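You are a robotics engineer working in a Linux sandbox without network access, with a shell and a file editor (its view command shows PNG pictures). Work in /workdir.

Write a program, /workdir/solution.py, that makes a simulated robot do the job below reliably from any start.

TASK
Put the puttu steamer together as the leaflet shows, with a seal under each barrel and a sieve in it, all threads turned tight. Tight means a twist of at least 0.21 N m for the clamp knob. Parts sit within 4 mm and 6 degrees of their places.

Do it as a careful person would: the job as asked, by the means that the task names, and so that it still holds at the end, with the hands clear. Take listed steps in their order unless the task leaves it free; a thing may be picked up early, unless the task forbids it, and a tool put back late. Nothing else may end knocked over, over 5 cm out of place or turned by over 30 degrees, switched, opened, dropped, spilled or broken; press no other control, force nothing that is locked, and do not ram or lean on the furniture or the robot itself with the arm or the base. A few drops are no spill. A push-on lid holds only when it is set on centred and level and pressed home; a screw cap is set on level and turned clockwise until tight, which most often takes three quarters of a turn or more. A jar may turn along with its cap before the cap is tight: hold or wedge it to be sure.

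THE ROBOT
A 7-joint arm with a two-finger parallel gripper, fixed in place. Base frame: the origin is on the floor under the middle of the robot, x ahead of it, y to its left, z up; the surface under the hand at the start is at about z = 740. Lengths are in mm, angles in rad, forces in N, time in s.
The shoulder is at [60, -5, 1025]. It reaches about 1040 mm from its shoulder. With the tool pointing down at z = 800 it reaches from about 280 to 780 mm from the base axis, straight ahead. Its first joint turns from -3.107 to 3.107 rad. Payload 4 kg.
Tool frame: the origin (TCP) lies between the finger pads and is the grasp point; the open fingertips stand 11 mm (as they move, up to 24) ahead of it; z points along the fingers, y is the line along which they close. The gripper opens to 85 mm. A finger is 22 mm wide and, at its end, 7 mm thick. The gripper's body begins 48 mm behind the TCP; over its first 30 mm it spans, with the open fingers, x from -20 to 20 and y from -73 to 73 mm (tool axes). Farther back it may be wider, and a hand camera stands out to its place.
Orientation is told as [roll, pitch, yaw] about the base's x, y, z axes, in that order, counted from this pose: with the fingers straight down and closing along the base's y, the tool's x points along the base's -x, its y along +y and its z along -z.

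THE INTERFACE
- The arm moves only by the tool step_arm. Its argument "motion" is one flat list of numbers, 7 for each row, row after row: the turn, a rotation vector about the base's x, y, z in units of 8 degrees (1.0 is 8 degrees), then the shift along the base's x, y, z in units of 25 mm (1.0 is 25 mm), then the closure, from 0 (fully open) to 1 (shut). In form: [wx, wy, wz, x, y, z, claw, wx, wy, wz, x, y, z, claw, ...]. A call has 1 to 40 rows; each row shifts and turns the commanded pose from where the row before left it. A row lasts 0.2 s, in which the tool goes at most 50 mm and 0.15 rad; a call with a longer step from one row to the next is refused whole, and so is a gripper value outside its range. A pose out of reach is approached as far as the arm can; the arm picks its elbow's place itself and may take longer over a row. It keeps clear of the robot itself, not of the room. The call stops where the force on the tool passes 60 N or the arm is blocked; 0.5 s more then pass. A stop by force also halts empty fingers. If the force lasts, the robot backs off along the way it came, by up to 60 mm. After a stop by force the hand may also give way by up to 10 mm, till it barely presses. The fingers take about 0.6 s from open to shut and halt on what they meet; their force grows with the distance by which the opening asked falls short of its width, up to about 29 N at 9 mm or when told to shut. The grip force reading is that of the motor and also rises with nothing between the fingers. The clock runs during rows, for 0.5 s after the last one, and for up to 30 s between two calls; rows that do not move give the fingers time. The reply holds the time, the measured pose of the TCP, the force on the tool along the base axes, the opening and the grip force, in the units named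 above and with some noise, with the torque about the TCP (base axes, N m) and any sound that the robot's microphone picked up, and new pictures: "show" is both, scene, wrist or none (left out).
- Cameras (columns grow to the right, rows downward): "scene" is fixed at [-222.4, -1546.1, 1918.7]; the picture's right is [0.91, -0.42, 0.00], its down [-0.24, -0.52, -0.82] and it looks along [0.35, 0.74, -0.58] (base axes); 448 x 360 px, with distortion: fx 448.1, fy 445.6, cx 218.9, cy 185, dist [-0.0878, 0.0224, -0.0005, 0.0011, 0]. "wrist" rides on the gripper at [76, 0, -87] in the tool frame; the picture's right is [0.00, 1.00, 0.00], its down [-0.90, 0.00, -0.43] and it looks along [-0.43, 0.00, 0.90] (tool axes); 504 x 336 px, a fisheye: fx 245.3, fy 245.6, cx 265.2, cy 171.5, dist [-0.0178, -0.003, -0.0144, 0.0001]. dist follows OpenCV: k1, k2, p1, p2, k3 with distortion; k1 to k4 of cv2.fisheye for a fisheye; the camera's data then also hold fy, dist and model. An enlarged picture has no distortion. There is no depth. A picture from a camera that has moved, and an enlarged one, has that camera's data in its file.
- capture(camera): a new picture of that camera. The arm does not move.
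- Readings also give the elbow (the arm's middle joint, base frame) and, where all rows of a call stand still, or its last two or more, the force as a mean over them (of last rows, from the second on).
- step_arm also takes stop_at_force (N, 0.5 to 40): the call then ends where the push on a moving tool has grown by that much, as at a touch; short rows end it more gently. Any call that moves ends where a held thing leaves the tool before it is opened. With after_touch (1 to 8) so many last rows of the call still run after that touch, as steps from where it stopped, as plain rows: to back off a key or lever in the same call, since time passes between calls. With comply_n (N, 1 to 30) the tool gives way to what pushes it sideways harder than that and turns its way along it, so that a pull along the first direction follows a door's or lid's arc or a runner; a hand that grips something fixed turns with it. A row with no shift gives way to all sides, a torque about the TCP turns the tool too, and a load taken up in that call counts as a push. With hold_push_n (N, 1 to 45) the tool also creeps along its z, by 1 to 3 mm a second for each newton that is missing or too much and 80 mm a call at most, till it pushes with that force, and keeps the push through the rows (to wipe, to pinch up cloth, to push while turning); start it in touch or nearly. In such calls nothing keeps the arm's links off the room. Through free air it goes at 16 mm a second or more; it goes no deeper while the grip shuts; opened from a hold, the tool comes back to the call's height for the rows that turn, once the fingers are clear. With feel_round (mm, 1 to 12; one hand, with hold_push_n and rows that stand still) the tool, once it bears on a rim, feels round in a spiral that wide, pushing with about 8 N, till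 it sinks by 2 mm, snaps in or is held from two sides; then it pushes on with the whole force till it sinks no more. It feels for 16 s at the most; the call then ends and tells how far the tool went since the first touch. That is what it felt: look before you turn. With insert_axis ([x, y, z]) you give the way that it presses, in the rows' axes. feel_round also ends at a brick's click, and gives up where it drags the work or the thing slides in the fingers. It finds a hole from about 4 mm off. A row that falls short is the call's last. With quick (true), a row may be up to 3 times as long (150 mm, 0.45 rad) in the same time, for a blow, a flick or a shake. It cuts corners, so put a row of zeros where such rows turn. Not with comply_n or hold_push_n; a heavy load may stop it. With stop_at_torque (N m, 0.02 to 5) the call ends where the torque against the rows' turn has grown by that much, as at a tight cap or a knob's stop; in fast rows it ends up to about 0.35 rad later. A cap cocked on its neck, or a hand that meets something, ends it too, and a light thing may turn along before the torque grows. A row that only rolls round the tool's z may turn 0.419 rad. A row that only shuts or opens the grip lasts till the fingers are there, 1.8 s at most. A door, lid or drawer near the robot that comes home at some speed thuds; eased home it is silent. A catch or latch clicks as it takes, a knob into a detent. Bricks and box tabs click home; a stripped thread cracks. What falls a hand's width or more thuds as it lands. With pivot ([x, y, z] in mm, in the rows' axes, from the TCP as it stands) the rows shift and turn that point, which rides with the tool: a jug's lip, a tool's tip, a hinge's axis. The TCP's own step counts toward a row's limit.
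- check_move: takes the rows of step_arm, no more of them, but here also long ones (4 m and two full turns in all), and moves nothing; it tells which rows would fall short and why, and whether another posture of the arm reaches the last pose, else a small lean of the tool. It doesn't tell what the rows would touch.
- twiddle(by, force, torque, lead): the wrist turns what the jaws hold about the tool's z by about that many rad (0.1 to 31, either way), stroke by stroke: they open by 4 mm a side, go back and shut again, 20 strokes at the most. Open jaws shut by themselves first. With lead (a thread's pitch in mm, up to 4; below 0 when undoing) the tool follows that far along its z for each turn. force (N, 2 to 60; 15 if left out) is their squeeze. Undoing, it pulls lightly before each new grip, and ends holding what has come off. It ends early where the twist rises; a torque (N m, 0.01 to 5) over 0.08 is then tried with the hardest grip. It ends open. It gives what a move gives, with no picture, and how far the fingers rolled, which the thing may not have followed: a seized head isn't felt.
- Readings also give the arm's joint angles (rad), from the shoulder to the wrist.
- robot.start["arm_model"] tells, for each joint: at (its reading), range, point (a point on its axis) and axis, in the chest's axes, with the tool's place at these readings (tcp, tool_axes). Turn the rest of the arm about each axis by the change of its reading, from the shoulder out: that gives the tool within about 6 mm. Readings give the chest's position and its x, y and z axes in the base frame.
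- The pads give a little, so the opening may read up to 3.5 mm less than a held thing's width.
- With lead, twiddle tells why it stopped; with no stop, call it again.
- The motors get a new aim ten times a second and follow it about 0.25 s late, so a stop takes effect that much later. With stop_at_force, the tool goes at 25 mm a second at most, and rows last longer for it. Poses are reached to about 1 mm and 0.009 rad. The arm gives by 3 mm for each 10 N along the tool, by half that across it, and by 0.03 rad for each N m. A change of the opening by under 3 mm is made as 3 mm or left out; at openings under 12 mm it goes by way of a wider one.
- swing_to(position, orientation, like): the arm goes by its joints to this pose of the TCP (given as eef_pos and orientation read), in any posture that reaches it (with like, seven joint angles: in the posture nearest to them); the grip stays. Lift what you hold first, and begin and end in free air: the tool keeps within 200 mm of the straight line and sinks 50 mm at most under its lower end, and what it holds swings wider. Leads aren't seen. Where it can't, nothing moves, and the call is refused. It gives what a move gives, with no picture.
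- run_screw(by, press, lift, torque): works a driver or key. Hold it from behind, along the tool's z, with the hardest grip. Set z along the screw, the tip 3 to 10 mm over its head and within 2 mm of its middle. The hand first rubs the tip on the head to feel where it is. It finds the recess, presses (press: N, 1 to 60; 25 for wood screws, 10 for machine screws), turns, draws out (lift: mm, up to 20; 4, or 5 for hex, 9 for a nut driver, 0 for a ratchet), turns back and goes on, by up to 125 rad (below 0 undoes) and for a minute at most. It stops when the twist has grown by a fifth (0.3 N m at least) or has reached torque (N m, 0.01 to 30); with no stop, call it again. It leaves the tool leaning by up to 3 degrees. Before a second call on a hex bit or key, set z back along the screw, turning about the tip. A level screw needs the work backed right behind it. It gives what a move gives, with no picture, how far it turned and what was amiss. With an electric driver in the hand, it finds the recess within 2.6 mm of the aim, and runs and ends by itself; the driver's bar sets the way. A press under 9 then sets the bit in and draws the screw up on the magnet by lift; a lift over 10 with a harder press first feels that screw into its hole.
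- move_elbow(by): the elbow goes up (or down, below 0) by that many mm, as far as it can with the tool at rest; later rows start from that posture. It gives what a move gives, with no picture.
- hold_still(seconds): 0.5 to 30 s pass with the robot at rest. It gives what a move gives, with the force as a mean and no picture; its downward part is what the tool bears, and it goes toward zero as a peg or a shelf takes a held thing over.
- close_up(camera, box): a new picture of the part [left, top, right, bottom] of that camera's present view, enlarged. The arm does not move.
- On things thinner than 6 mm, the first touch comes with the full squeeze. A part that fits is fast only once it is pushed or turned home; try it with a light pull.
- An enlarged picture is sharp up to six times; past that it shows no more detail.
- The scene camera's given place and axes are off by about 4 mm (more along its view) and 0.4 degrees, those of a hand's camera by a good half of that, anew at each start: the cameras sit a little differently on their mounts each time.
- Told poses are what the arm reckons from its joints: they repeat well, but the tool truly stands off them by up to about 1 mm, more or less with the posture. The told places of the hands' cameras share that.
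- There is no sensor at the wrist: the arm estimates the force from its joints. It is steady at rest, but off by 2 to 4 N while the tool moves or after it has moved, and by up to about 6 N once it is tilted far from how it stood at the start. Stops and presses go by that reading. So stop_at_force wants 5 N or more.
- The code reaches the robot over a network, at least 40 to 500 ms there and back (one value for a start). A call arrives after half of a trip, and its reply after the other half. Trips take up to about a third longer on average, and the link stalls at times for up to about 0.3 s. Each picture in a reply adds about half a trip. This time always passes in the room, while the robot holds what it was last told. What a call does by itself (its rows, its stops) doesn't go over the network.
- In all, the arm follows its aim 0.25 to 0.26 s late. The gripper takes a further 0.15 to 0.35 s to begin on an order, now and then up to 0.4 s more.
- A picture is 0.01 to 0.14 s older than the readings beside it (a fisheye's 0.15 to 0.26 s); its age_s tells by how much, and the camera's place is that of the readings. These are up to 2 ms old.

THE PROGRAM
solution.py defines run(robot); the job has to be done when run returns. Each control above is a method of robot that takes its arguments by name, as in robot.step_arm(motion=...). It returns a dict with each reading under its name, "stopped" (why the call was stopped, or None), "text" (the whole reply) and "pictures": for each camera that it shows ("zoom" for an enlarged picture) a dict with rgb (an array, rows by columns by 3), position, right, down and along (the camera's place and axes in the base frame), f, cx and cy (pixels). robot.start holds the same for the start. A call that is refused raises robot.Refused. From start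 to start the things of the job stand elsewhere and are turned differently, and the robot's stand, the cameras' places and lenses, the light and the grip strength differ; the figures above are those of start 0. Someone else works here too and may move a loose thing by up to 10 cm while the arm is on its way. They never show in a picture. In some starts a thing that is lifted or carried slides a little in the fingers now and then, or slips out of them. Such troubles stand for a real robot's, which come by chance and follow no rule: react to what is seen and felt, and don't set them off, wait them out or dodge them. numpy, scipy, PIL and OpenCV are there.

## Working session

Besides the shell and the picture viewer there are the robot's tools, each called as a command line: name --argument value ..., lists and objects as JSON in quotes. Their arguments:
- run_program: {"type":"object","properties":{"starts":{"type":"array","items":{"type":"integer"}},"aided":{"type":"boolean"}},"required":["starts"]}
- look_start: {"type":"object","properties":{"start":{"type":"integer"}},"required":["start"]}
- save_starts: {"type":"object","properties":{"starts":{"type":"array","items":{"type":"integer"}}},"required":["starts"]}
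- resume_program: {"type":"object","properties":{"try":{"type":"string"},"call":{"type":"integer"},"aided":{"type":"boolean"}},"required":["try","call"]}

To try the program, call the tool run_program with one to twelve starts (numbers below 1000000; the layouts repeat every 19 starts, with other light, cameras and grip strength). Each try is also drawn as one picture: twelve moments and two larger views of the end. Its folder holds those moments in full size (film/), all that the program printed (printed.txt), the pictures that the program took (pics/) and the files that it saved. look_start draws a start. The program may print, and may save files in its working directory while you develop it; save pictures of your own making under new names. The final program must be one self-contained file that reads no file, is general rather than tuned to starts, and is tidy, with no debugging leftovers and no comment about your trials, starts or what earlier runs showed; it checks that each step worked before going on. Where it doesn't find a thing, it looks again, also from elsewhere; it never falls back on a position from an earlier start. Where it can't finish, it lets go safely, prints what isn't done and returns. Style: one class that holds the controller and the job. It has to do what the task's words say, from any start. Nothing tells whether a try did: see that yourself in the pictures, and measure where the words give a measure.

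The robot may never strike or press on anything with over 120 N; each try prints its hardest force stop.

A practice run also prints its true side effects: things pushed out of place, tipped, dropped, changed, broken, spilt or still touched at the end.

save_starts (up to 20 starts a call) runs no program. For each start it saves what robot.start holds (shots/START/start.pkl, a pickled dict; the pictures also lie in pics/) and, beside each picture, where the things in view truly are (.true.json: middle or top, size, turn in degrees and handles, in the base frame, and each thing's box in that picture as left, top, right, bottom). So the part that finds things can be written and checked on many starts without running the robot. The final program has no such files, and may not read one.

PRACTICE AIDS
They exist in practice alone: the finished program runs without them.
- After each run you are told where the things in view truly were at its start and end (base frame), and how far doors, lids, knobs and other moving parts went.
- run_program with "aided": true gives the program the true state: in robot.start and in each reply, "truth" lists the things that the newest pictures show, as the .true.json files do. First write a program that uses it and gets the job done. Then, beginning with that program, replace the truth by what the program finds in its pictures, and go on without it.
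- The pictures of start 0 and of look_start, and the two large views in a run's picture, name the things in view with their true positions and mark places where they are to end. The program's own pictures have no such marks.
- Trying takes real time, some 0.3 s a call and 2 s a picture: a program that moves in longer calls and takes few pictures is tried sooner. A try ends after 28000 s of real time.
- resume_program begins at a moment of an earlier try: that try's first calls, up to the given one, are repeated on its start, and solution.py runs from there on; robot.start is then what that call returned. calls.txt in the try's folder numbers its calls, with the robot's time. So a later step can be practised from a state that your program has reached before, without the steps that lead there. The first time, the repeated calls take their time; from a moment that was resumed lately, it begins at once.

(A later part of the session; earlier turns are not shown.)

View /workdir/v/a.png

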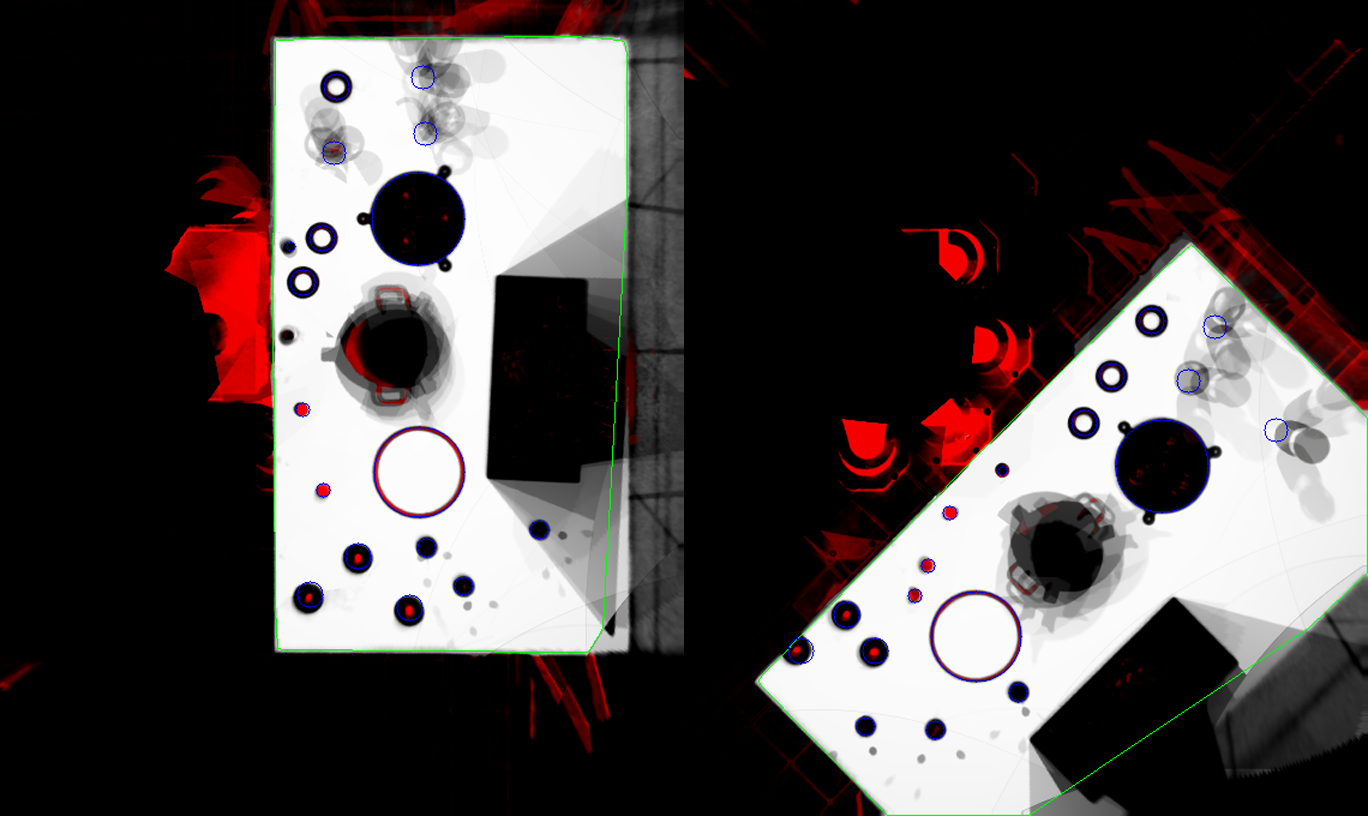

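```bash
cd /workdir; wc -l src/main.py src/dev.py; sed -n 1,420p src/main.py
```

```text
 1159 src/main.py
  107 src/dev.py
 1266 total
"""Puts the puttu steamer together in the order of its leaflet.

Lengths are in mm, angles in rad. A part's pose is [x, y, z, tilt x, tilt y, turn] of the middle of its foot.
"""
import itertools
from types import SimpleNamespace as Record

import cv2
import numpy as np
from scipy.optimize import least_squares
from scipy.spatial.transform import Rotation

TABLE = 740.0
CRUISE = TABLE + 150.0          # the empty hand travels above the tallest part
CARRY = TABLE + 55.0            # a load travels above the flat parts, and higher where it has to
THIRDS = np.arange(3) * 2 * np.pi / 3

# The arm and its hand.
SHOULDER = np.array([60.0, 0.0, 1025.0])
UPPER_ARM, FOREARM, HAND = 420.8, 314.3, 309.5
DOWN = np.diag([-1.0, 1.0, -1.0])
CAMERA_PLACE = np.array([76.0, 0.0, -87.0])
CAMERA_AXES = np.array([[0.0, 1.0, 0.0], [-0.9028, 0.0, -0.4302], [-0.4302, 0.0, 0.9028]]).T
OPEN = 85.0
SWIVELS = (0.7, 5.6)            # the tool's yaw, counted from its azimuth, that the last joint allows

# The steamer; heights count from the table.
STUD_CIRCLE, STUD_TOP = 112.7, 103.0
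NOZZLE_CIRCLE, NOZZLE_TOP = 53.35, 114.0
LIP_TOP, BARREL_TOP = 79.5, 231.5
THREAD_START, PITCH = 95.9, 1.25
TWIST_ASKED = 0.21

# What a pixel can look like.
MAT, WARM, RED, DARK, METAL, SOLID = range(6)
ALL, NEAR, FAR = 0, 1, -1

# Per part: its size; where the fingers take it (wall: so far off its axis, hold: so high over its foot); the
# height of its foot where it first meets the steamer (entry), where the lowering ends (touch) and in place (seat);
# looks: rings (shade, inner radius, outer radius, height, shift to the camera) by which it is found from afar;
# edges: circles (radius, height, side on which the camera sees it) by which it is measured from nearby;
# body: its pieces (shade, radius, bottom, top); rests: the tilts at which it can lie on the table;
# girth: where it is taken when it has tipped over (height on its axis, width there).
PARTS = {
    'boiler': Record(
        count=1, radius=101, height=80,
        looks=[(SOLID, 86, 96, 77, 0), (SOLID, 0, 80, 77, 0), (MAT, 106, 112, 77, 0)],
        edges=[(85.4, 74.5, ALL), (100.4, 79.0, FAR)]),
    'deck': Record(
        count=1, radius=98, height=30, wall=0, hold=6, width=8, opening=25, entry=103, touch=84, seat=84,
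        looks=[(METAL, 82, 94, 4, 0), (SOLID, 0, 80, 4, 0), (MAT, 103, 110, 4, 0)],
        edges=[(97.5, 4.0, FAR)],
        body=[(METAL, 97.5, 0, 4)], rests=[0], girth=(22, 8)),
    'gasket': Record(
        count=1, radius=95, height=9, wall=90.4, hold=3, width=9, opening=30, entry=80, touch=76.5, seat=74.5,
        looks=[(DARK, 88, 92, 4, 0), (MAT, 74, 80, 4, 0), (MAT, 100, 106, 4, 0)],
        edges=[(86.0, 9.0, NEAR), (85.8, 0.5, FAR), (95.1, 9.0, FAR), (94.8, 0.0, NEAR)],
        body=[(DARK, 95, 0, 9)], rests=[0], girth=(9, 9)),
    'seal': Record(
        count=3, radius=28.6, height=9, wall=24.9, hold=3, width=8, opening=19, entry=114, touch=111, seat=88,
        looks=[(WARM, 23, 28, 4, 0), (MAT, 0, 15, 4, 0), (MAT, 34, 39, 4, 0)],
        edges=[(22.6, 7.6, ALL), (22.6, 0.8, FAR), (28.6, 8.6, FAR), (28.6, 0.0, NEAR)],
        body=[(WARM, 28.6, 0, 8.6)], rests=[0], girth=(9, 8)),
    'lid': Record(
        count=3, radius=29.5, height=31, wall=0, hold=17, width=16, opening=34, entry=231.5, touch=219.7, seat=219.7,
        looks=[(METAL, 14, 26, 15, 0), (DARK, 0, 5, 26, 0), (MAT, 35, 39, 15, 0)],
        edges=[(27.7, 15.0, ALL), (29.5, 13.2, FAR), (5.9, 31.0, ALL), (8.0, 29.0, FAR), (8.0, 15.0, NEAR)],
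        body=[(METAL, 29.5, 0, 15), (DARK, 8, 15, 31)], rests=[0, 1.57, 2.5], girth=(8, 59)),
    'sieve': Record(
        count=3, radius=21.5, height=104, wall=0, hold=91, width=13, opening=32, entry=231.5, touch=133, seat=118.5,
        looks=[(METAL, 5, 18, 4, 0), (MAT, 26, 31, 4, 0), (METAL, 0, 3, 98, 0)],
        edges=[(21.5, 3.0, ALL), (4.4, 104.0, ALL)],
        body=[(METAL, 21.5, 0, 3), (METAL, 2.5, 3, 90), (METAL, 6.5, 90, 104)], rests=[0, 1.72], girth=(97, 13)),
    'knob': Record(
        count=3, radius=15, height=22, wall=0, hold=4, width=30, opening=48, entry=103, touch=95.9, seat=88,
        looks=[(DARK, 0, 11, 15, 0), (MAT, 22, 27, 15, 0)],
        edges=[(13.4, 21.5, ALL), (15.1, 0.0, NEAR), (14.9, 19.5, FAR)],
        body=[(DARK, 15, 0, 21.5)], rests=[0, 1.57, 3.14], girth=(13, 30)),
    'weight': Record(
        count=1, radius=11, height=32, wall=0, hold=14, width=22, opening=40, entry=114, touch=96, seat=96,
        looks=[(RED, 0, 6, 26, 0), (MAT, 17, 22, 26, 0)],
        edges=[(7.9, 32.0, ALL), (10.9, 29.0, FAR), (10.9, 18.5, NEAR)],
        body=[(METAL, 11, 0, 18), (RED, 11, 18, 32)], rests=[0, 1.57, 3.14], girth=(18, 22)),
    'barrel': Record(
        count=3, radius=27, height=135, wall=0, hold=107, width=51, opening=70, entry=114, touch=96.6, seat=96.6,
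        looks=[(WARM, 0, 4, 80, 27), (MAT, 0, 4, 15, 27), (METAL, 22, 26, 135, 0), (DARK, 0, 18, 135, 0)],
        edges=[(22.5, 134.6, ALL), (25.4, 134.8, FAR)],
        body=[(METAL, 25.4, 0, 45), (WARM, 27, 45, 105), (METAL, 25.4, 105, 135)], rests=[0, 1.57], girth=(118, 51)),
}
ORDER = ('gasket', 'deck', 'knob', 'weight', 'seal', 'barrel', 'sieve', 'lid')


class SteamerJob:
    """Finds the parts with the hand's camera, fits them one by one and checks each. Troubles are RuntimeErrors."""

    def __init__(self, robot):
        self.robot = robot
        self.lens = robot.start['pictures']['wrist']
        self.mount = np.zeros(6)        # correction of the camera's told place (mm) and axes (mrad)
        self.opening = OPEN
        self.read(robot.start)
        self.aim = (self.position, self.rotation)
        self.facing = None              # azimuth of the table's middle
        self.mat_hue = None
        self.steamer = None
        self.leaflet = None
        self.spots = None               # places on the table that are well away from its edge
        self.loose = []
        self.load = None
        self.fitted = dict.fromkeys(ORDER, 0)

    # ---------------------------------------------------------------- geometry

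    @staticmethod
    def heading(angle):
        angle = np.asarray(angle, float)
        return np.stack([np.cos(angle), np.sin(angle), 0 * angle], -1)

    @staticmethod
    def up(height):
        return np.array([0.0, 0.0, height])

    @staticmethod
    def turn(vector):
        return Rotation.from_rotvec(vector).as_matrix()

    @staticmethod
    def azimuth(point):
        return np.arctan2(point[1] - SHOULDER[1], point[0] - SHOULDER[0])

    @staticmethod
    def radius(point):
        return np.hypot(point[0] - SHOULDER[0], point[1] - SHOULDER[1])

    @staticmethod
    def within_third(angle):
        """The smallest turn that does the same to a thing with three like sides."""
        return (angle + np.pi / 3) % (2 * np.pi / 3) - np.pi / 3

    @staticmethod
    def fingertip(opening):
        """How far the fingertips stand ahead of the TCP."""
        return np.interp(opening, [0, 15, 30, 45, 60, 85], [24.0, 24.4, 23.5, 21.6, 18.8, 11.0])

    def orient(self, yaw, lean=0.0, side=0.0):
        """The tool's axes; lean is about the closing line and raises the camera."""
        return self.turn([0, 0, yaw]) @ self.turn([side, lean, 0]) @ DOWN

    def axes(self, pose):
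        return self.turn([pose[3], pose[4], 0]) @ self.turn([0, 0, pose[5]])

    @staticmethod
    def pose_of(foot, axes):
        hinge = np.cross([0, 0, 1.0], axes[:, 2])
        size = max(np.linalg.norm(hinge), 1e-12)
        tilt = hinge / size * np.arctan2(size, axes[2, 2])
        level = Rotation.from_rotvec(-tilt).as_matrix() @ axes
        return np.array([*foot, *tilt[:2], np.arctan2(level[1, 0], level[0, 0])])

    def astray(self, thing):
        """Whether a part does not stand upright on the table."""
        return np.hypot(*thing.pose[3:5]) > 0.1 or thing.pose[2] > TABLE + 5

    def to_polar(self, position, rotation):
        """A tool pose as azimuth, radius, height, yaw from the azimuth, lean and side."""
        *tilt, yaw = self.pose_of(position, rotation @ DOWN)[3:]
        side, lean, _ = self.turn([0, 0, -yaw]) @ [*tilt, 0]
        azimuth = self.azimuth(position)
        return np.array([azimuth, self.radius(position), position[2], (yaw - azimuth) % (2 * np.pi), lean, side])

    def from_polar(self, polar):
        azimuth, radius, height, swivel, lean, side = polar
        position = SHOULDER * [1, 1, 0] + radius * self.heading(azimuth) + self.up(height)
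        return position, self.orient(azimuth + swivel, lean, side)

    def reachable(self, position, rotation):
        """Whether the arm, elbow up, gets there with its joints well inside their ranges."""
        wrist = position - HAND * rotation[:, 2] - SHOULDER
        span = np.linalg.norm(wrist)
        if not 243 < span < 720:
            return False
        rise = np.arcsin(wrist[2] / span) + np.arccos((UPPER_ARM**2 + span**2 - FOREARM**2) / (2 * UPPER_ARM * span))
        elbow = UPPER_ARM * (np.cos(rise) * self.heading(np.arctan2(wrist[1], wrist[0])) + self.up(np.sin(rise)))
        forearm = rotation.T @ (wrist - elbow) / FOREARM
        bend = np.arccos(min(forearm[2], 1.0))
        return bend < 0.3 or bend < 1.92 and abs(np.arctan2(forearm[1], forearm[0])) < 2.4

    # ---------------------------------------------------------------- what is in the way

    def hand_points(self, opening):
        """Points on the fingers, their links, the wrist and the camera, in the tool's frame."""
        tip, half = self.fingertip(opening), opening / 2
        knuckle = 64 + 9 * opening / OPEN
        profile = [(11, half, tip), (11, half + 7, tip), (11, half + 9, tip - 18), (11, half + 14, tip - 36),
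                   (14, half + 28, tip - 48), (16, (half + 28 + knuckle) / 2, (tip - 98) / 2), (20, knuckle, -50),
                   (20, knuckle, -78), (20, 0, -48), (20, 25, -48)]
        points = [[i * x, j * y, z] for x, y, z in profile for i in (-1, 0, 1) for j in (-1, 1)]
        points += [[45 * np.cos(a), 45 * np.sin(a), -z] for a in np.arange(12) * np.pi / 6
                   for z in (78, 110, 150, 200, 255, 310)]
        points += list(itertools.product((55, 76, 99), (-22, 0, 22), (-70, -115)))
        return np.array(points, float)

    def skin(self, kind):
        """Points on a part's surface, in its own frame."""
        ring = self.heading(np.arange(24) * np.pi / 12)
        points = [radius * ring + self.up(height) for _, radius, bottom, top in PARTS[kind].body
                  for height in np.linspace(bottom, top, 2 + int((top - bottom) / 25))]
        return np.vstack(points + ([radius * ring for radius in (30, 65, STUD_CIRCLE + 13)] if kind == 'deck' else []))

    def columns(self, things):
        """Upright cylinders (x, y, radius, top) that enclose these parts."""
        found = []
        for thing in things:
            part, (x, y, z), angle = PARTS[thing.kind], thing.pose[:3], thing.pose[5]
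            if np.hypot(*thing.pose[3:5]) > 0.1:
                found += [(*point[:2], 6, point[2] + 2) for point in self.skin(thing.kind)[::2] @ self.axes(thing.pose).T + [x, y, z]]
            elif thing.kind == 'deck':
                found += [(x, y, part.radius, z + 4), (x, y, 4, z + part.height)]
                found += [(x + u, y + v, 13, z + 4) for u, v, _ in STUD_CIRCLE * self.heading(angle + THIRDS)]
                found += [(x + u, y + v, 22, z + part.height) for u, v, _ in NOZZLE_CIRCLE * self.heading(angle + np.pi / 3 + THIRDS)]
            else:
                found.append((x, y, part.radius, z + part.height))
        return np.reshape(found, (-1, 4))

    def installed(self, kinds=ORDER):
        return [Record(kind=kind, pose=self.seat(kind, index)) for kind in kinds for index in range(self.fitted[kind])]

    def obstacles(self, but=None):
        """The robot's column and all that is on the table, as upright cylinders."""
        found = [(*SHOULDER[:2], 75, TABLE + 360)]
        if self.steamer is not None:
            middle, angle = self.steamer[:3], self.steamer[5]
            found.append((*middle[:2], PARTS['boiler'].radius, TABLE + LIP_TOP))
            found += [(*stud[:2], 13, TABLE + STUD_TOP) for stud in middle + STUD_CIRCLE * self.heading(angle + THIRDS)]
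            bearings = angle + np.add.outer([-np.pi / 2, np.pi / 2], [-0.24, 0, 0.24]).ravel()
            found += [(*handle[:2], 18, TABLE + 70) for handle in middle + 120 * self.heading(bearings)]
        return np.vstack([found, self.columns([thing for thing in self.loose if thing is not but] + self.installed())])

    def gaps(self, points, obstacles):
        """The least distance of these points from each obstacle and from the leaflet."""
        beside = np.linalg.norm(points[:, None, :2] - obstacles[:, :2], axis=2) - obstacles[:, 2]
        above = points[:, 2:] - obstacles[:, 3]
        outside = np.hypot(beside.clip(0), above.clip(0))
        gaps = np.where(outside > 0, outside, np.maximum(beside, above)).min(0)
        if self.leaflet is None:
            return gaps
        depth, across, height = ((points - self.leaflet[:3]) @ self.axes(self.leaflet)).T
        faces = [0.45 * height - 0.89 * depth, abs(across) - 213, height - 270, depth - 280]
        return np.append(gaps, np.max(faces, 0).min())

    def bulk(self, opening, load):
        """Points on the hand and its load, in the tool's frame."""
        points = self.hand_points(opening)
        return np.vstack([points, self.skin(load.kind) @ load.axes.T + load.foot]) if load else points

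    def lifted(self, position, rotation, floor=None):
        """The lowest position, from this one up, at which hand and load are clear of everything."""
        points = self.bulk(self.load.width if self.load else self.opening, self.load) @ rotation.T + position
        obstacles = self.obstacles()[1:]
        rise = max(0.0, (floor or (CARRY if self.load else CRUISE)) - points[:, 2].min())
        while len(obstacles) and self.gaps(points + self.up(rise), obstacles).min() < 16:
            rise += 8
        return position + self.up(rise)

    def crowding(self, position, rotation, opening, obstacles):
        gaps = self.gaps(self.hand_points(opening) @ rotation.T + position, obstacles)
        return np.sum((22 - gaps).clip(0) ** 2) / 20 + 10 * np.sum((4 - gaps).clip(0))

    # ---------------------------------------------------------------- motion

    def read(self, reply):
        self.reply = reply
        self.position = np.array(reply['eef_pos'], float)
        self.rotation = Rotation.from_euler('xyz', reply['orientation']).as_matrix() @ DOWN
        return reply

    def command(self, control, **arguments):
        try:
            return self.read(getattr(self.robot, control)(**arguments))
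        except self.robot.Refused as refusal:
            self.aim = (self.position, self.rotation)
            raise RuntimeError(f'{control} was refused: {refusal}') from refusal

    def here(self):
        """The commanded pose in polar form, its yaw on the branch that the last joint is on."""
        polar = self.to_polar(*self.aim)
        polar[3] += 2 * np.pi * np.round((self.reply['joint angles'][6] + np.pi - polar[3]) / (2 * np.pi))
        return polar

    @staticmethod
    def subdivide(corners, step, turn):
        way = []
        for start, goal in zip(corners, corners[1:]):
            change = goal - start
            length = np.linalg.norm([change[0] * max(start[1], goal[1]), change[1], change[2]])
            angle = np.linalg.norm([change[0] + change[3], change[4], change[5]])
            count = int(np.ceil(max(length / step, angle / turn) - 1e-6))
            way += [start + change * (i + 1) / count for i in range(count)]
        return way

    def follow(self, way, **guard):
        """Moves through polar poses, a row each. Says whether a guard ended it; any other stop is a trouble."""
        poses = [self.from_polar(polar) for polar in way]
        for first in range(0, len(poses), 40):
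            rows = []
            for position, rotation in poses[first:first + 40]:
                rows += [*Rotation.from_matrix(rotation @ self.aim[1].T).as_rotvec() / np.radians(8),
                         *(position - self.aim[0]) / 25, 1 - self.opening / OPEN]
                self.aim = (position, rotation)
            stopped = self.command('step_arm', motion=[float(value) for value in rows], **guard)['stopped']
            short = np.linalg.norm(self.position - self.aim[0]) > 12 and 'out of reach' in self.reply['text']
            self.track(bool(stopped), bool(guard))
            if self.load and not self.holding():
                raise RuntimeError(f'the {self.load.kind} left the fingers')
            if short or stopped and not guard:
                raise RuntimeError(stopped or 'the arm fell short')
            if stopped:
                return True
        return False

    def track(self, stopped, guarded):
        """Keeps the reckoned aim in step with where the arm is."""
        position, rotation = self.aim
        shift = self.position - position
        twist = Rotation.from_matrix(self.rotation @ rotation.T).as_rotvec()
        share = 0.0 if guarded else 0.2
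        shift[:2] *= 1 if np.linalg.norm(shift[:2]) > 1.5 else share
        shift[2] *= 1 if stopped or abs(shift[2]) > 1.5 else share
        twist *= 1 if np.linalg.norm(twist) > 0.015 else share
        self.aim = (position + shift, self.turn(twist) @ rotation)

    def move(self, position, rotation=None, step=30.0, **guard):
        start = self.here()
        goal = self.to_polar(position, self.aim[1] if rotation is None else rotation)
        goal[3] += 2 * np.pi * np.round((start[3] - goal[3]) / (2 * np.pi))
        return self.follow(self.subdivide([start, goal], step, 0.14) + [goal] * (1 if guard else 2), **guard)

    def lower(self, height, force, step=2.0):
        """Goes straight down; says whether it touched something on the way."""
        return self.move(np.append(self.aim[0][:2], height), step=step, stop_at_force=force)

    def rise(self, by):
        self.move(self.aim[0] + self.up(by))

    def raise_elbow(self):
        """The elbow swivels out of the upright as the arm works; brings it back in free air."""
        wrist = self.position - HAND * self.rotation[:, 2]
        if abs((self.reply['elbow'] - SHOULDER) @ self.heading(self.azimuth(wrist) + np.pi / 2)) > 130:
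            self.move(self.lifted(*self.aim))
            self.command('move_elbow', by=400)
            self.aim = (self.position, self.rotation)

    def travel(self, position, rotation):
        """Goes straight up, across above everything, swinging on a circle short of the leaflet, and straight down."""
        self.raise_elbow()
        start, goal = self.here(), self.to_polar(position, rotation)
        corners, step = [start, goal], 30 if self.load else 40
        if abs(goal[0] - start[0]) > 0.2 or abs(goal[3:] - start[3:]).max() > 0.3:
            inner = [np.minimum(polar, [np.inf, 540, np.inf, np.inf, np.inf, np.inf]) for polar in corners]
            corners = [start, *inner, goal]
        way = [start.copy(), *self.subdivide(corners, step, 0.14)]
        needed = [self.lifted(*self.from_polar(polar * [1, 1, 0, 1, 1, 1]))[2] for polar in way]
        for index, polar in enumerate(way):
            polar[2] = max(min(max(needed[:index + 3]), max(needed[max(index - 2, 0):])), 0 if self.load else polar[2])
            while polar[2] > needed[index] + 8 and not self.reachable(*self.from_polar(polar)):
                polar[2] -= 8
        way[0][2], way[-1][2] = max(way[0][2], start[2]), max(way[-1][2], goal[2])
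        legs = [start, way[0]], way, [way[-1], goal]
        self.follow([polar for leg in legs for polar in self.subdivide(leg, 1.2 * step, 0.145) + [leg[-1]]] + [goal])

    def set_fingers(self, opening):
        self.opening = opening
        return self.command('step_arm', motion=[0.0] * 6 + [1 - opening / OPEN])['grip_width']

    def holding(self):
        return abs(self.reply['grip_width'] - self.load.width) < 4.5

    def release(self, opening):
        self.load = None
        self.set_fingers(opening)

    # ---------------------------------------------------------------- the camera

    def camera(self, picture):
        left, _, right = np.linalg.svd(np.array([picture['right'], picture['down'], picture['along']]).T)
        axes = left @ right
        return picture['position'] + axes @ self.mount[:3], axes @ self.turn(self.mount[3:] / 1000)

    def project(self, picture, points):
        origin, axes = self.camera(picture)
        rays = (points - origin) @ axes
        if picture.get('model') != 'fisheye':
            return rays[..., :2] / rays[..., 2:] * picture['f'] + [picture['cx'], picture['cy']]
        off_axis = np.maximum(np.hypot(rays[..., :1], rays[..., 1:2]), 1e-9)
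        angle = np.minimum(np.arctan2(off_axis, rays[..., 2:]), 1.4)
        bent = angle * np.polyval([*picture['dist'][::-1], 1], angle**2)
        return rays[..., :2] / off_axis * bent * [picture['f'], picture['fy']] + [picture['cx'], picture['cy']]

    @staticmethod
    def sample(image, pixels):
        grid = pixels.reshape(-1, pixels.shape[-2], 2).astype(np.float32)
        return cv2.remap(image, grid, None, cv2.INTER_LINEAR).reshape(pixels.shape[:-1] + image.shape[2:])

    def snap(self):
        return self.robot.capture(camera='wrist')['pictures']['wrist']

    def zoom(self, points):
        """An enlarged picture that holds these points, or the whole picture if they fill much of it."""
        right, down, along = (self.rotation @ CAMERA_AXES).T
        view = dict(self.lens, position=self.position + self.rotation @ CAMERA_PLACE, right=right, down=down, along=along)
        pixels = self.project(view, points)
        middle, half = (pixels.max(0) + pixels.min(0)) / 2, max(np.ptp(pixels, axis=0).max() / 2, 36)
        size = self.lens['rgb'].shape[1::-1]
        box = np.clip([middle - half, middle + half], 0, size)
        if half > 135 or np.ptp(box, axis=0).min() < 20:
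            return self.snap()
        return self.robot.close_up(camera='wrist', box=[float(value) for value in box.ravel()])['pictures']['zoom']

    def view_pose(self, target, distance, swivel=np.pi, lean=0.0):
        """A clear, reachable pose from which the camera looks at the target; it slants outward if it has to."""
```

```bash
cd /workdir; sed -n 420,820p src/main.py
```

```text
        """A clear, reachable pose from which the camera looks at the target; it slants outward if it has to."""
        azimuth = self.azimuth(target)
        for slant in (0, 0.1, -0.1, 0.2, -0.2, 0.3, 0.45, 0.6):
            rotation = self.turn(slant * self.heading(azimuth - np.pi / 2)) @ self.orient(azimuth + swivel, lean)
            for extra in (0, 30, 60, 100, 150):
                position = target - rotation @ (CAMERA_PLACE + (distance + extra) * CAMERA_AXES[:, 2])
                clear = self.lifted(position, rotation, TABLE + 50)[2] == position[2]
                if clear and self.reachable(position, rotation):
                    return position, rotation
        return None

    def look_at(self, target, distance):
        """Takes the camera right above the target, with the fingers out of its view."""
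        view = self.view_pose(target, distance, lean=0.35)
        if view is None:
            raise RuntimeError('no view from above is free')
        self.travel(*view)
        self.set_fingers(OPEN)

    # ---------------------------------------------------------------- finding things from afar

    @staticmethod
    def hue(rgb):
        return np.log((rgb[..., 0] + 5.0) / (rgb[..., 1] + 5.0))

    def shades(self, picture):
        """How much each pixel looks like each shade; the last layer marks pixels that the open hand leaves free."""
        def ramp(values, none, full):
            return np.clip((values - none) / (full - none), 0, 1)

        rgb = cv2.GaussianBlur(picture['rgb'].astype(np.float32), (0, 0), 0.6)
        rows, columns = np.indices(rgb.shape[:2])
        u, v = abs(columns - picture['cx']) / picture['f'], (rows - picture['cy']) / picture['fy']
        fingers = np.interp(u, [0.27, 0.28, 0.46, 0.6, 0.8, 1], [0.4, 0.12, 0.12, 0.3, 0.3, 0.5])
        free = (np.hypot(u, v) < 1) & (v < fingers)
        hue, light = self.hue(rgb), rgb[..., 1]
        mat, warm = ramp(hue / self.mat_hue, 0.3, 0.7), ramp(hue, 0.15, 0.35)
        weight = (mat * free).astype(np.float32)
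        mat_light = (cv2.GaussianBlur(weight * light, (0, 0), 20) + 1) / (cv2.GaussianBlur(weight, (0, 0), 20) + 0.01)
        grey = (1 - mat) * (1 - warm)
        layers = [mat, warm, ramp(hue, 0.5, 0.8), grey * ramp(light / mat_light, 0.85, 0.65),
                  grey * ramp(light / mat_light, 0.5, 0.7), 1 - mat, free]
        return [layer.astype(np.float32) for layer in layers]

    def chart(self, views, grid, shade, height, shift=0):
        """A shade over a level grid, as a mean over the views; near views count more."""
        total, weights = 0.0, 0.03
        coarse = cv2.resize(grid, None, fx=0.125, fy=0.125, interpolation=cv2.INTER_AREA) + self.up(height)
        for picture, shades in views:
            sight = picture['position'] - coarse
            toward = sight * [1, 1, 0] / (np.linalg.norm(sight[..., :2], axis=2, keepdims=True) + 1e-6)
            pixels = cv2.resize(self.project(picture, coarse + shift * toward), grid.shape[1::-1])
            weight = (450 / np.linalg.norm(sight, axis=2)) ** 4
            if shift:
                weight = weight * np.clip(np.linalg.norm(sight[..., :2], axis=2) / 100 - 0.7, 0, 1)
            weight = cv2.resize(weight, grid.shape[1::-1]) * self.sample(shades[-1], pixels)
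            total, weights = total + weight * self.sample(shades[shade], pixels), weights + weight
        return (total / weights).astype(np.float32)

    def grid(self, pitch):
        steps = (np.arange(int(2000 / pitch) // 8 * 8) + 0.5) * pitch - 1000
        x, y = np.meshgrid(SHOULDER[0] + steps, SHOULDER[1] + steps)
        return np.dstack([x, y, np.full_like(x, TABLE)])

    def best_match(self, chart, grid, poses, pattern):
        """The pose (x, y, turn) at which groups of points (shade, height, points) agree best with the charts."""
        score = 1.0
        for shade, height, points in pattern:
            spots = poses[:, :1] + 1j * poses[:, 1:2] + np.exp(1j * poses[:, 2:]) * np.ravel(points)
            cells = (np.dstack([spots.real, spots.imag]) - grid[0, 0, :2]) / (grid[0, 1, 0] - grid[0, 0, 0])
            cells = np.clip(np.round(cells).astype(int), 0, len(grid) - 1)
            score = score * (0.05 + chart(shade, height)[cells[..., 1], cells[..., 0]].mean(1))
        x, y, angle = poses[np.argmax(score)]
        return np.array([x, y, TABLE, 0, 0, angle]), np.max(score)

    def detect(self, pictures):
        """Updates the boiler, the leaflet and the loose parts; returns the kinds of which some are missing."""
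        pitch = 2.5
        grid, views, charts = self.grid(pitch), [(picture, self.shades(picture)) for picture in pictures], {}

        def chart(shade, height, shift=0):
            if (shade, height, shift) not in charts:
                charts[shade, height, shift] = self.chart(views, grid, shade, height, shift)
            return charts[shade, height, shift]

        def away(pose):
            return np.hypot(grid[..., 0] - pose[0], grid[..., 1] - pose[1])

        _, labels, sizes, _ = cv2.connectedComponentsWithStats((chart(MAT, 4) > 0.8).astype(np.uint8))
        mat = labels == 1 + np.argmax(sizes[1:, cv2.CC_STAT_AREA])
        on_table = np.zeros(mat.shape, np.uint8)
        cv2.fillConvexPoly(on_table, cv2.convexHull(cv2.findNonZero(mat.astype(np.uint8))), 1)
        inside = pitch * cv2.distanceTransform(on_table, cv2.DIST_L2, 5)
        self.spots = grid[::16, ::16][inside[::16, ::16] > 100]

        self.loose, missing, taken = [], [], []
        for kind, part in PARTS.items():
            wanted = part.count - self.fitted.get(kind, 0)
            score = (inside > 0.8 * part.radius).astype(np.float32)
            for shade, inner, outer, height, shift in part.looks if wanted else []:
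                steps = np.arange(-int(outer / pitch), int(outer / pitch) + 1) * pitch
                distance = np.hypot(*np.meshgrid(steps, steps))
                ring = ((inner <= distance) & (distance <= outer)).astype(np.float32)
                score *= cv2.filter2D(chart(shade, height, shift), -1, ring / ring.sum()).clip(0)
            for pose, radius in taken:
                score[away(pose) < radius + part.radius - 5] = 0
            for _ in range(wanted):
                cell = np.unravel_index(score.argmax(), score.shape)
                if score[cell] < (0.5 if kind in ('knob', 'sieve') else 0.25):
                    missing.append(kind)
                    break
                pose = np.append(grid[cell], [0, 0, 0])
                self.loose.append(Record(kind=kind, pose=pose, score=score[cell]))
                taken.append((pose, part.radius))
                score[away(pose) < 2 * part.radius - 5] = 0

        lugs = STUD_CIRCLE * np.exp(1j * THIRDS)[:, None] + [-6, 6, -7j, 7j]
        handles = np.array([[128j], [-128j]]) + np.arange(-24, 25, 8)
        patterns = {'boiler': [(METAL, 77, lugs), (DARK, 60, handles)], 'deck': [(METAL, 4, lugs)]}
        for thing in self.loose:
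            if thing.kind in patterns:
                poses = np.array([[*thing.pose[:2], angle] for angle in np.arange(0, 2 * np.pi, 0.01)])
                thing.pose = self.best_match(chart, grid, poses, patterns[thing.kind])[0]
        if 'boiler' not in missing:
            pose = self.loose.pop(0).pose
            if self.fitted['deck']:
                pose[5] = self.steamer[5]
            self.steamer = pose
            self.find_leaflet(chart, grid)
        return missing

    def find_leaflet(self, chart, grid):
        """The leaflet stands behind the boiler: finds the middle and the direction of its lower edge."""
        azimuth = self.azimuth(self.steamer)
        edge, ends = 1j * np.linspace(-200, 200, 15), np.array([[-1j], [1j]])
        pattern = [(SOLID, 4, edge + 8), (MAT, 4, edge - 8), (SOLID, 4, 202 * ends + [8, 16]), (MAT, 4, 222 * ends + [0, 8])]
        tried = [(*(self.steamer[:3] + self.turn([0, 0, azimuth]) @ [behind, beside, 0])[:2], azimuth + angle)
                 for behind in range(110, 420, 8) for beside in range(-300, 301, 10) for angle in [0]]
        poses = (np.array(tried)[:, None] + np.outer(np.arange(-0.7, 0.71, 0.035), [0, 0, 1])).reshape(-1, 3)
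        pose, score = self.best_match(chart, grid, poses, pattern)
        if score > 0.3:
            self.leaflet = pose

    def overview(self, azimuth, radius):
        """A picture from high above of the table round this place."""
        station = max(radius, 380)
        rotation = self.orient(azimuth + np.pi, 0.44 - np.arctan2(station - radius, 480))
        camera = SHOULDER * [1, 1, 0] + station * self.heading(azimuth) + self.up(TABLE + 480)
        goal = self.to_polar(camera - rotation @ CAMERA_PLACE, rotation)
        if self.steamer is not None:
            self.travel(*self.from_polar(goal))
        else:
            self.raise_elbow()
            start = self.here()
            raised = np.maximum(start, [-np.inf, 0, goal[2], -np.inf, -np.inf, -np.inf])
            self.follow(self.subdivide([start, raised, goal], 48, 0.145) + [goal] * 2)
        return self.snap()

    def survey(self):
        """Looks the whole table over, and again from other places while something is missing."""
        self.opening = OPEN
        pictures = []
        if self.facing is None:
            self.facing, grid = self.azimuth(self.position), self.grid(25)
            for _ in range(2):
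                pictures.append(self.overview(self.facing, 330))
                hues = self.hue(np.array([picture['rgb'] for picture in pictures]))
                self.mat_hue = np.median(hues[hues < -0.2])
                mat = self.chart([(picture, self.shades(picture)) for picture in pictures], grid, MAT, 0)
                self.facing = self.azimuth(grid[mat > 0.8].mean(0))
        else:
            pictures.append(self.overview(self.facing, 330))
        for stations in ([(0.8, 300), (0.85, 630), (0.28, 650), (-0.28, 650), (-0.85, 630), (-0.8, 300)],
                         [(-1.15, 480), (-0.55, 480), (0, 250), (0, 520), (0.55, 480), (1.15, 480)]):
            pictures += [self.overview(self.facing + angle, radius) for angle, radius in stations]
            missing = self.detect(pictures)
            if not missing:
                break
        if 'boiler' in missing:
            raise RuntimeError('the boiler is not to be seen')
        return pictures

    # ---------------------------------------------------------------- measuring from nearby

    def circle(self, radius, height, side=ALL, middle=(0, 0, 0)):
        """Rows of point, outward normal and side along a level circle."""
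        count = int(np.clip(4 * radius, 24, 120))
        normals = self.heading(np.arange(count) * 2 * np.pi / count)
        return np.column_stack([radius * normals + middle + self.up(height), normals, np.full(count, side)])

    def outline(self, kind):
        if kind == 'stud':
            return self.circle(2.9, STUD_TOP)
        if kind == 'nozzle':
            return self.circle(5.45, NOZZLE_TOP)
        rows = [self.circle(*edge) for edge in PARTS[kind].edges]
        if kind == 'deck':
            for index, nozzle in enumerate(NOZZLE_CIRCLE * self.heading(THIRDS + np.pi / 3)):
                top = [(5.45, 30), (22.5, 147.2), (27.7, 150.7)][sum(index < self.fitted[on] for on in ('barrel', 'lid'))]
                rows += 2 * [self.circle(*top, ALL, nozzle)]
        if kind == 'boiler':
            rows += [[*self.turn([0, 0, angle]) @ [along, 10 * side, 76], *self.heading(angle + side * np.pi / 2), ALL]
                     for angle in THIRDS for side in (-1, 1) for along in np.linspace(106, 122, 12)]
        return np.vstack(rows)

    def fit(self, picture, outline, pose, spans, slack):
        """Fits an outline to the picture's edges: a search within spans of the pose, then least squares with the
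        pose's likely errors (slack). Returns the pose and the share of the outline that lies on an edge."""
        pose, spans, slack = (np.array(values, float) for values in (pose, spans, slack))
        origin, axes = self.camera(picture)[0], self.axes(pose)
        facing = np.sum((outline[:, 3:6] @ axes.T) * (origin - pose[:3] - outline[:, :3] @ axes.T), 1)
        outline = outline[outline[:, 6] * facing >= 0]

        def pixels(at):
            return self.project(picture, outline[:, :3] @ self.axes(at).T + at[:3])

        def across(at):
            tangents = np.cross([0, 0, 1], outline[:, 3:6])
            along = self.project(picture, (outline[:, :3] + 0.1 * tangents) @ self.axes(at).T + at[:3]) - pixels(at)
            return along[:, ::-1] * [1, -1] / np.linalg.norm(along, axis=1, keepdims=True)

        rgb = picture['rgb'].astype(np.float32)
        seen = np.all((pixels(pose) > 4) & (pixels(pose) < np.array(rgb.shape[1::-1]) - 5), 1)
        if seen.sum() < 12:
            return pose, 0.0
        outline = outline[seen]
        scale = picture['f'] / np.median((outline[:, :3] @ axes.T + pose[:3] - origin) @ self.camera(picture)[1][:, 2])

        def step_heights(places, normals, width):
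            """How much the colour changes across an edge at these pixels, as a share of the brightness."""
            smooth = cv2.GaussianBlur(rgb, (0, 0), 0.7 * width)
            ahead, behind = (self.sample(smooth, places + sign * width * normals) for sign in (1, -1))
            change = np.linalg.norm(ahead - behind, axis=-1) * (ahead.any(-1) & behind.any(-1))
            return change, change / (np.linalg.norm(ahead + behind, axis=-1) / 2 + 25)

        best, lever = pose.copy(), np.linalg.norm(outline[:, :2], axis=1).max()
        units = np.array([1, 1, 1, lever, lever, lever])
        reach = spans * units
        while reach.max() > 0.6:
            pitch = reach.max() / {1: 30, 2: 12}.get(np.count_nonzero(reach), 6)
            steps = [np.arange(-np.ceil(span / pitch), np.ceil(span / pitch) + 1) * pitch for span in reach]
            tries = np.array(list(itertools.product(*steps))) / units
            turned = {tuple(angles): outline[:, :3] @ self.axes(best + [0, 0, 0, *angles]).T
                      for angles in np.unique(tries[:, 3:], axis=0)}
            places = self.project(picture, np.array([turned[tuple(t[3:])] + best[:3] + t[:3] for t in tries]))
            contrast = step_heights(places, across(best), max(1.0, 0.6 * pitch * scale))[1]
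            best += tries[np.argmax(np.mean(contrast / (contrast + 0.15), 1))]
            reach = (spans > 0) * 1.5 * pitch * (pitch > 0.45)

        free, share = slack > 0, 0.0
        for window in (1.5, 0.9, 0.7):
            normals, offsets = across(best), np.linspace(-1, 1, 41) * max(window * scale, 2.0)
            places = pixels(best)[:, None] + offsets[:, None] * normals[:, None]
            change, contrast = step_heights(places, normals[:, None], max(0.9, 0.25 * scale))
            peak, rows = change.argmax(1), np.arange(len(outline))
            found = (contrast[rows, peak] > 0.06) & (peak > 0) & (peak < 40)
            edges, grain = places[rows, peak], max(0.2 * scale, 0.35)

            def misfit(values):
                at = best.copy()
                at[free] = values
                return np.sum((pixels(at) - edges) * normals, 1)[found] / grain

            def residuals(values):
                errors = misfit(values)
                return np.append(np.sign(errors) * np.sqrt(np.log1p(errors**2)), 2 * (values - pose[free]) / slack[free])

            best[free] = least_squares(residuals, best[free], x_scale=slack[free]).x
            share = np.sum(abs(misfit(best[free])) < 1.7) / len(outline)
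        return best, share

    def measure(self, kind, pose, spans, slack):
        """Takes a close picture of a thing that is about at this pose and fits its outline."""
        outline = self.outline(kind)
        points = outline[:, :3] @ self.axes(pose).T + pose[:3]
        margins = (np.array(spans[:3]) + 3) * np.vstack([np.eye(3), -np.eye(3)])
        picture = self.zoom((points[:, None] + margins).reshape(-1, 3))
        return (*self.fit(picture, outline, pose, spans, slack), picture)

    def calibrate(self):
        """Finds how the camera sits on its mount from views of the deck's three holes."""
        deck = self.choose('deck')
        holes = NOZZLE_CIRCLE * self.heading(THIRDS + np.pi / 3) + self.up(30)
        sights = []
        for distance, swivel, lean in ((250, np.pi, 0.44), (180, 2.1, 0), (180, 0.9, 0), (330, 2.4, 0),
                                       (200, np.pi, -0.3), (180, 4.1, 0), (180, 5.3, 0)):
            view = self.view_pose(deck.pose[:3] + self.up(30), distance, swivel, lean)
            if view is None:
                continue
            self.travel(*view)
            pose, share, picture = self.measure('deck', deck.pose, [12, 12, 0, 0, 0, 0.06], [20, 20, 5, 0.02, 0.02, 1])
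            if share < 0.45:
                raise RuntimeError('the deck is not where it was')
            sights.append((picture, self.project(picture, holes @ self.axes(pose).T + pose[:3])))
        if len(sights) < 4:
            raise RuntimeError('too few views of the deck are free')

        def residuals(values):
            self.mount = values[:6]
            points = holes @ self.turn([0, 0, values[8]]).T + [*values[6:8], TABLE + values[9]]
            errors = [(self.project(picture, points) - seen).ravel() / picture['f'] * 1000 for picture, seen in sights]
            return np.concatenate([*errors, values[:6] / [3, 3, 3, 5, 5, 5], values[9:] / 0.7])

        result = least_squares(residuals, [0, 0, 0, 0, 0, 0, *deck.pose[[0, 1, 5]], 0], loss='soft_l1', f_scale=2)
        if np.sqrt(np.mean(residuals(result.x) ** 2)) > 4:
            self.mount = np.zeros(6)
            raise RuntimeError('the views of the deck disagree')

    def measure_boiler(self):
        """Finds the boiler's middle and the direction of its studs from right above."""
        self.look_at(self.steamer[:3] + self.up(LIP_TOP), 290)
        pose, share, _ = self.measure('boiler', self.steamer, [8, 8, 0, 0, 0, 0.05], [10, 10, 0, 0, 0, 1])
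        if share < 0.3:
            raise RuntimeError('the boiler is not where it was')
        self.steamer[[0, 1, 5]] = pose[[0, 1, 5]]

    def locate_deck(self):
        """Finds the steamer anew by its deck."""
        deck = self.steamer + [0, 0, PARTS['deck'].seat, 0, 0, 0]
        self.look_at(deck[:3], 290)
        pose, share, _ = self.measure('deck', deck, [24, 24, 0, 0, 0, 0.2], [30, 30, 0, 0, 0, 1])
        if share < 0.35:
            raise RuntimeError('the steamer is not where it was')
        self.steamer[[0, 1, 5]] = pose[[0, 1, 5]]

    # ---------------------------------------------------------------- taking and setting down

    def choose(self, kind):
        things = [thing for thing in self.loose if thing.kind == kind]
        if not things:
            raise RuntimeError(f'no {kind} is to be seen')
        return min(things, key=lambda thing: self.radius(thing.pose))

    def grasp_position(self, kind, foot, rotation, side=0):
        """Where the TCP is when the pads' ends hold a part that has its foot there."""
        part, slope = PARTS[kind], np.arccos(min(1.0, -rotation[2, 2]))
        pinch = foot + side * part.wall * rotation[:, 1] * [1, 1, 0]
        pinch[2] += part.hold + 8 * np.cos(slope) + 11 * np.sin(slope)
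        return pinch - (self.fingertip(part.width) - 8) * rotation[:, 2]

    def plan_grasp(self, thing):
        """The tool's axes, and the side for a ring, that keep the hand most upright and clear of the neighbours."""
        part, foot, obstacles = PARTS[thing.kind], thing.pose[:3], self.obstacles(but=thing)
        swivels = np.arange(0.8, 5.5, 0.13)
        if thing.kind == 'deck':
            swivels = (thing.pose[5] + np.pi - self.azimuth(foot) + np.add.outer(THIRDS, [-0.2, 0, 0.2]).ravel()) % (2 * np.pi)
        best = (np.inf, None, None)
        for lean in (0, 0.1, -0.1, 0.2, -0.2, 0.3, -0.3, 0.4, -0.4, 0.5, 0.6, 0.7, 0.8, 0.9, 1.0):
            awkward = 40 * abs(lean) + (100 if thing.kind in ('knob', 'seal') else 5) * (lean != 0)
            for swivel, side in itertools.product(swivels if awkward < best[0] else [], (-1, 1) if part.wall else (0,)):
                # A small ring would swing round between leaning pads, so the hand tilts sideways for it.
                tilt = (0, -side * abs(lean)) if thing.kind == 'seal' else (lean, 0)
                rotation = self.orient(self.azimuth(foot) + swivel, *tilt)
                position = self.grasp_position(thing.kind, foot, rotation, side)
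                if self.reachable(position, rotation) and self.reachable(position + self.up(CRUISE - foot[2]), rotation):
                    cost = awkward + 2 * abs(swivel - np.pi) + self.crowding(position, rotation, part.opening, obstacles)
                    best = min(best, (cost, rotation, side), key=lambda plan: plan[0])
        if best[1] is None:
            raise RuntimeError(f'the {thing.kind} is out of reach')
        return best[1:]

    def grip(self, thing, position, rotation, width, slack):
        """Lowers the open fingers round a part, shuts them and lifts it off."""
        opening = self.opening
        if self.lower(position[2], 9, step=5):
            raise RuntimeError(f'the fingers met something on their way to the {thing.kind}')
        if abs(self.set_fingers(0) - width) > min(slack, width - 3):
            self.set_fingers(opening)
            raise RuntimeError(f'the fingers missed the {thing.kind}')
        azimuth, _, _, swivel, lean, _ = self.to_polar(self.position, self.rotation)
        held = self.orient(azimuth + swivel, lean, self.to_polar(position, rotation)[5])
        foot = self.rotation.T @ (thing.pose[:3] - self.position)
        foot[1] = rotation[:, 1] @ (thing.pose[:3] - position)
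        self.loose = [other for other in self.loose if other is not thing]
        self.load = Record(kind=thing.kind, foot=foot, axes=held.T @ self.axes(thing.pose), width=self.reply['grip_width'])
        self.move(position + self.up(12), step=6)

    def pick(self, thing):
        """Takes a part that stands on the table."""
        kind, part = thing.kind, PARTS[thing.kind]
        rotation, side = self.plan_grasp(thing)
        clearance = self.up(part.height - part.hold + 38)
        self.opening = part.opening
        self.travel(self.grasp_position(kind, thing.pose[:3], rotation, side) + clearance, rotation)
        turns = kind == 'deck'
        pose, share, _ = self.measure(kind, thing.pose, [10, 10, 0, 0, 0, 0.06 * turns], [10, 10, 0, 0, 0, turns])
        if share < 0.4:
            self.loose = [other for other in self.loose if other is not thing]
            raise RuntimeError(f'the {kind} is not where it was')
        thing.pose = pose
        position = self.grasp_position(kind, pose[:3], rotation, side)
        self.move(position + self.up(part.height - part.hold + 12), rotation)
        self.grip(thing, position, rotation, part.width, 4)

    def load_pose(self):
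        """Where the held part is taken to be."""
        return self.pose_of(self.position + self.rotation @ self.load.foot, self.rotation @ self.load.axes)

    def measure_load(self):
        """Sees how the part sits in the fingers: it may have slid down, and a ring may have swung or sagged."""
        kind = self.load.kind
```

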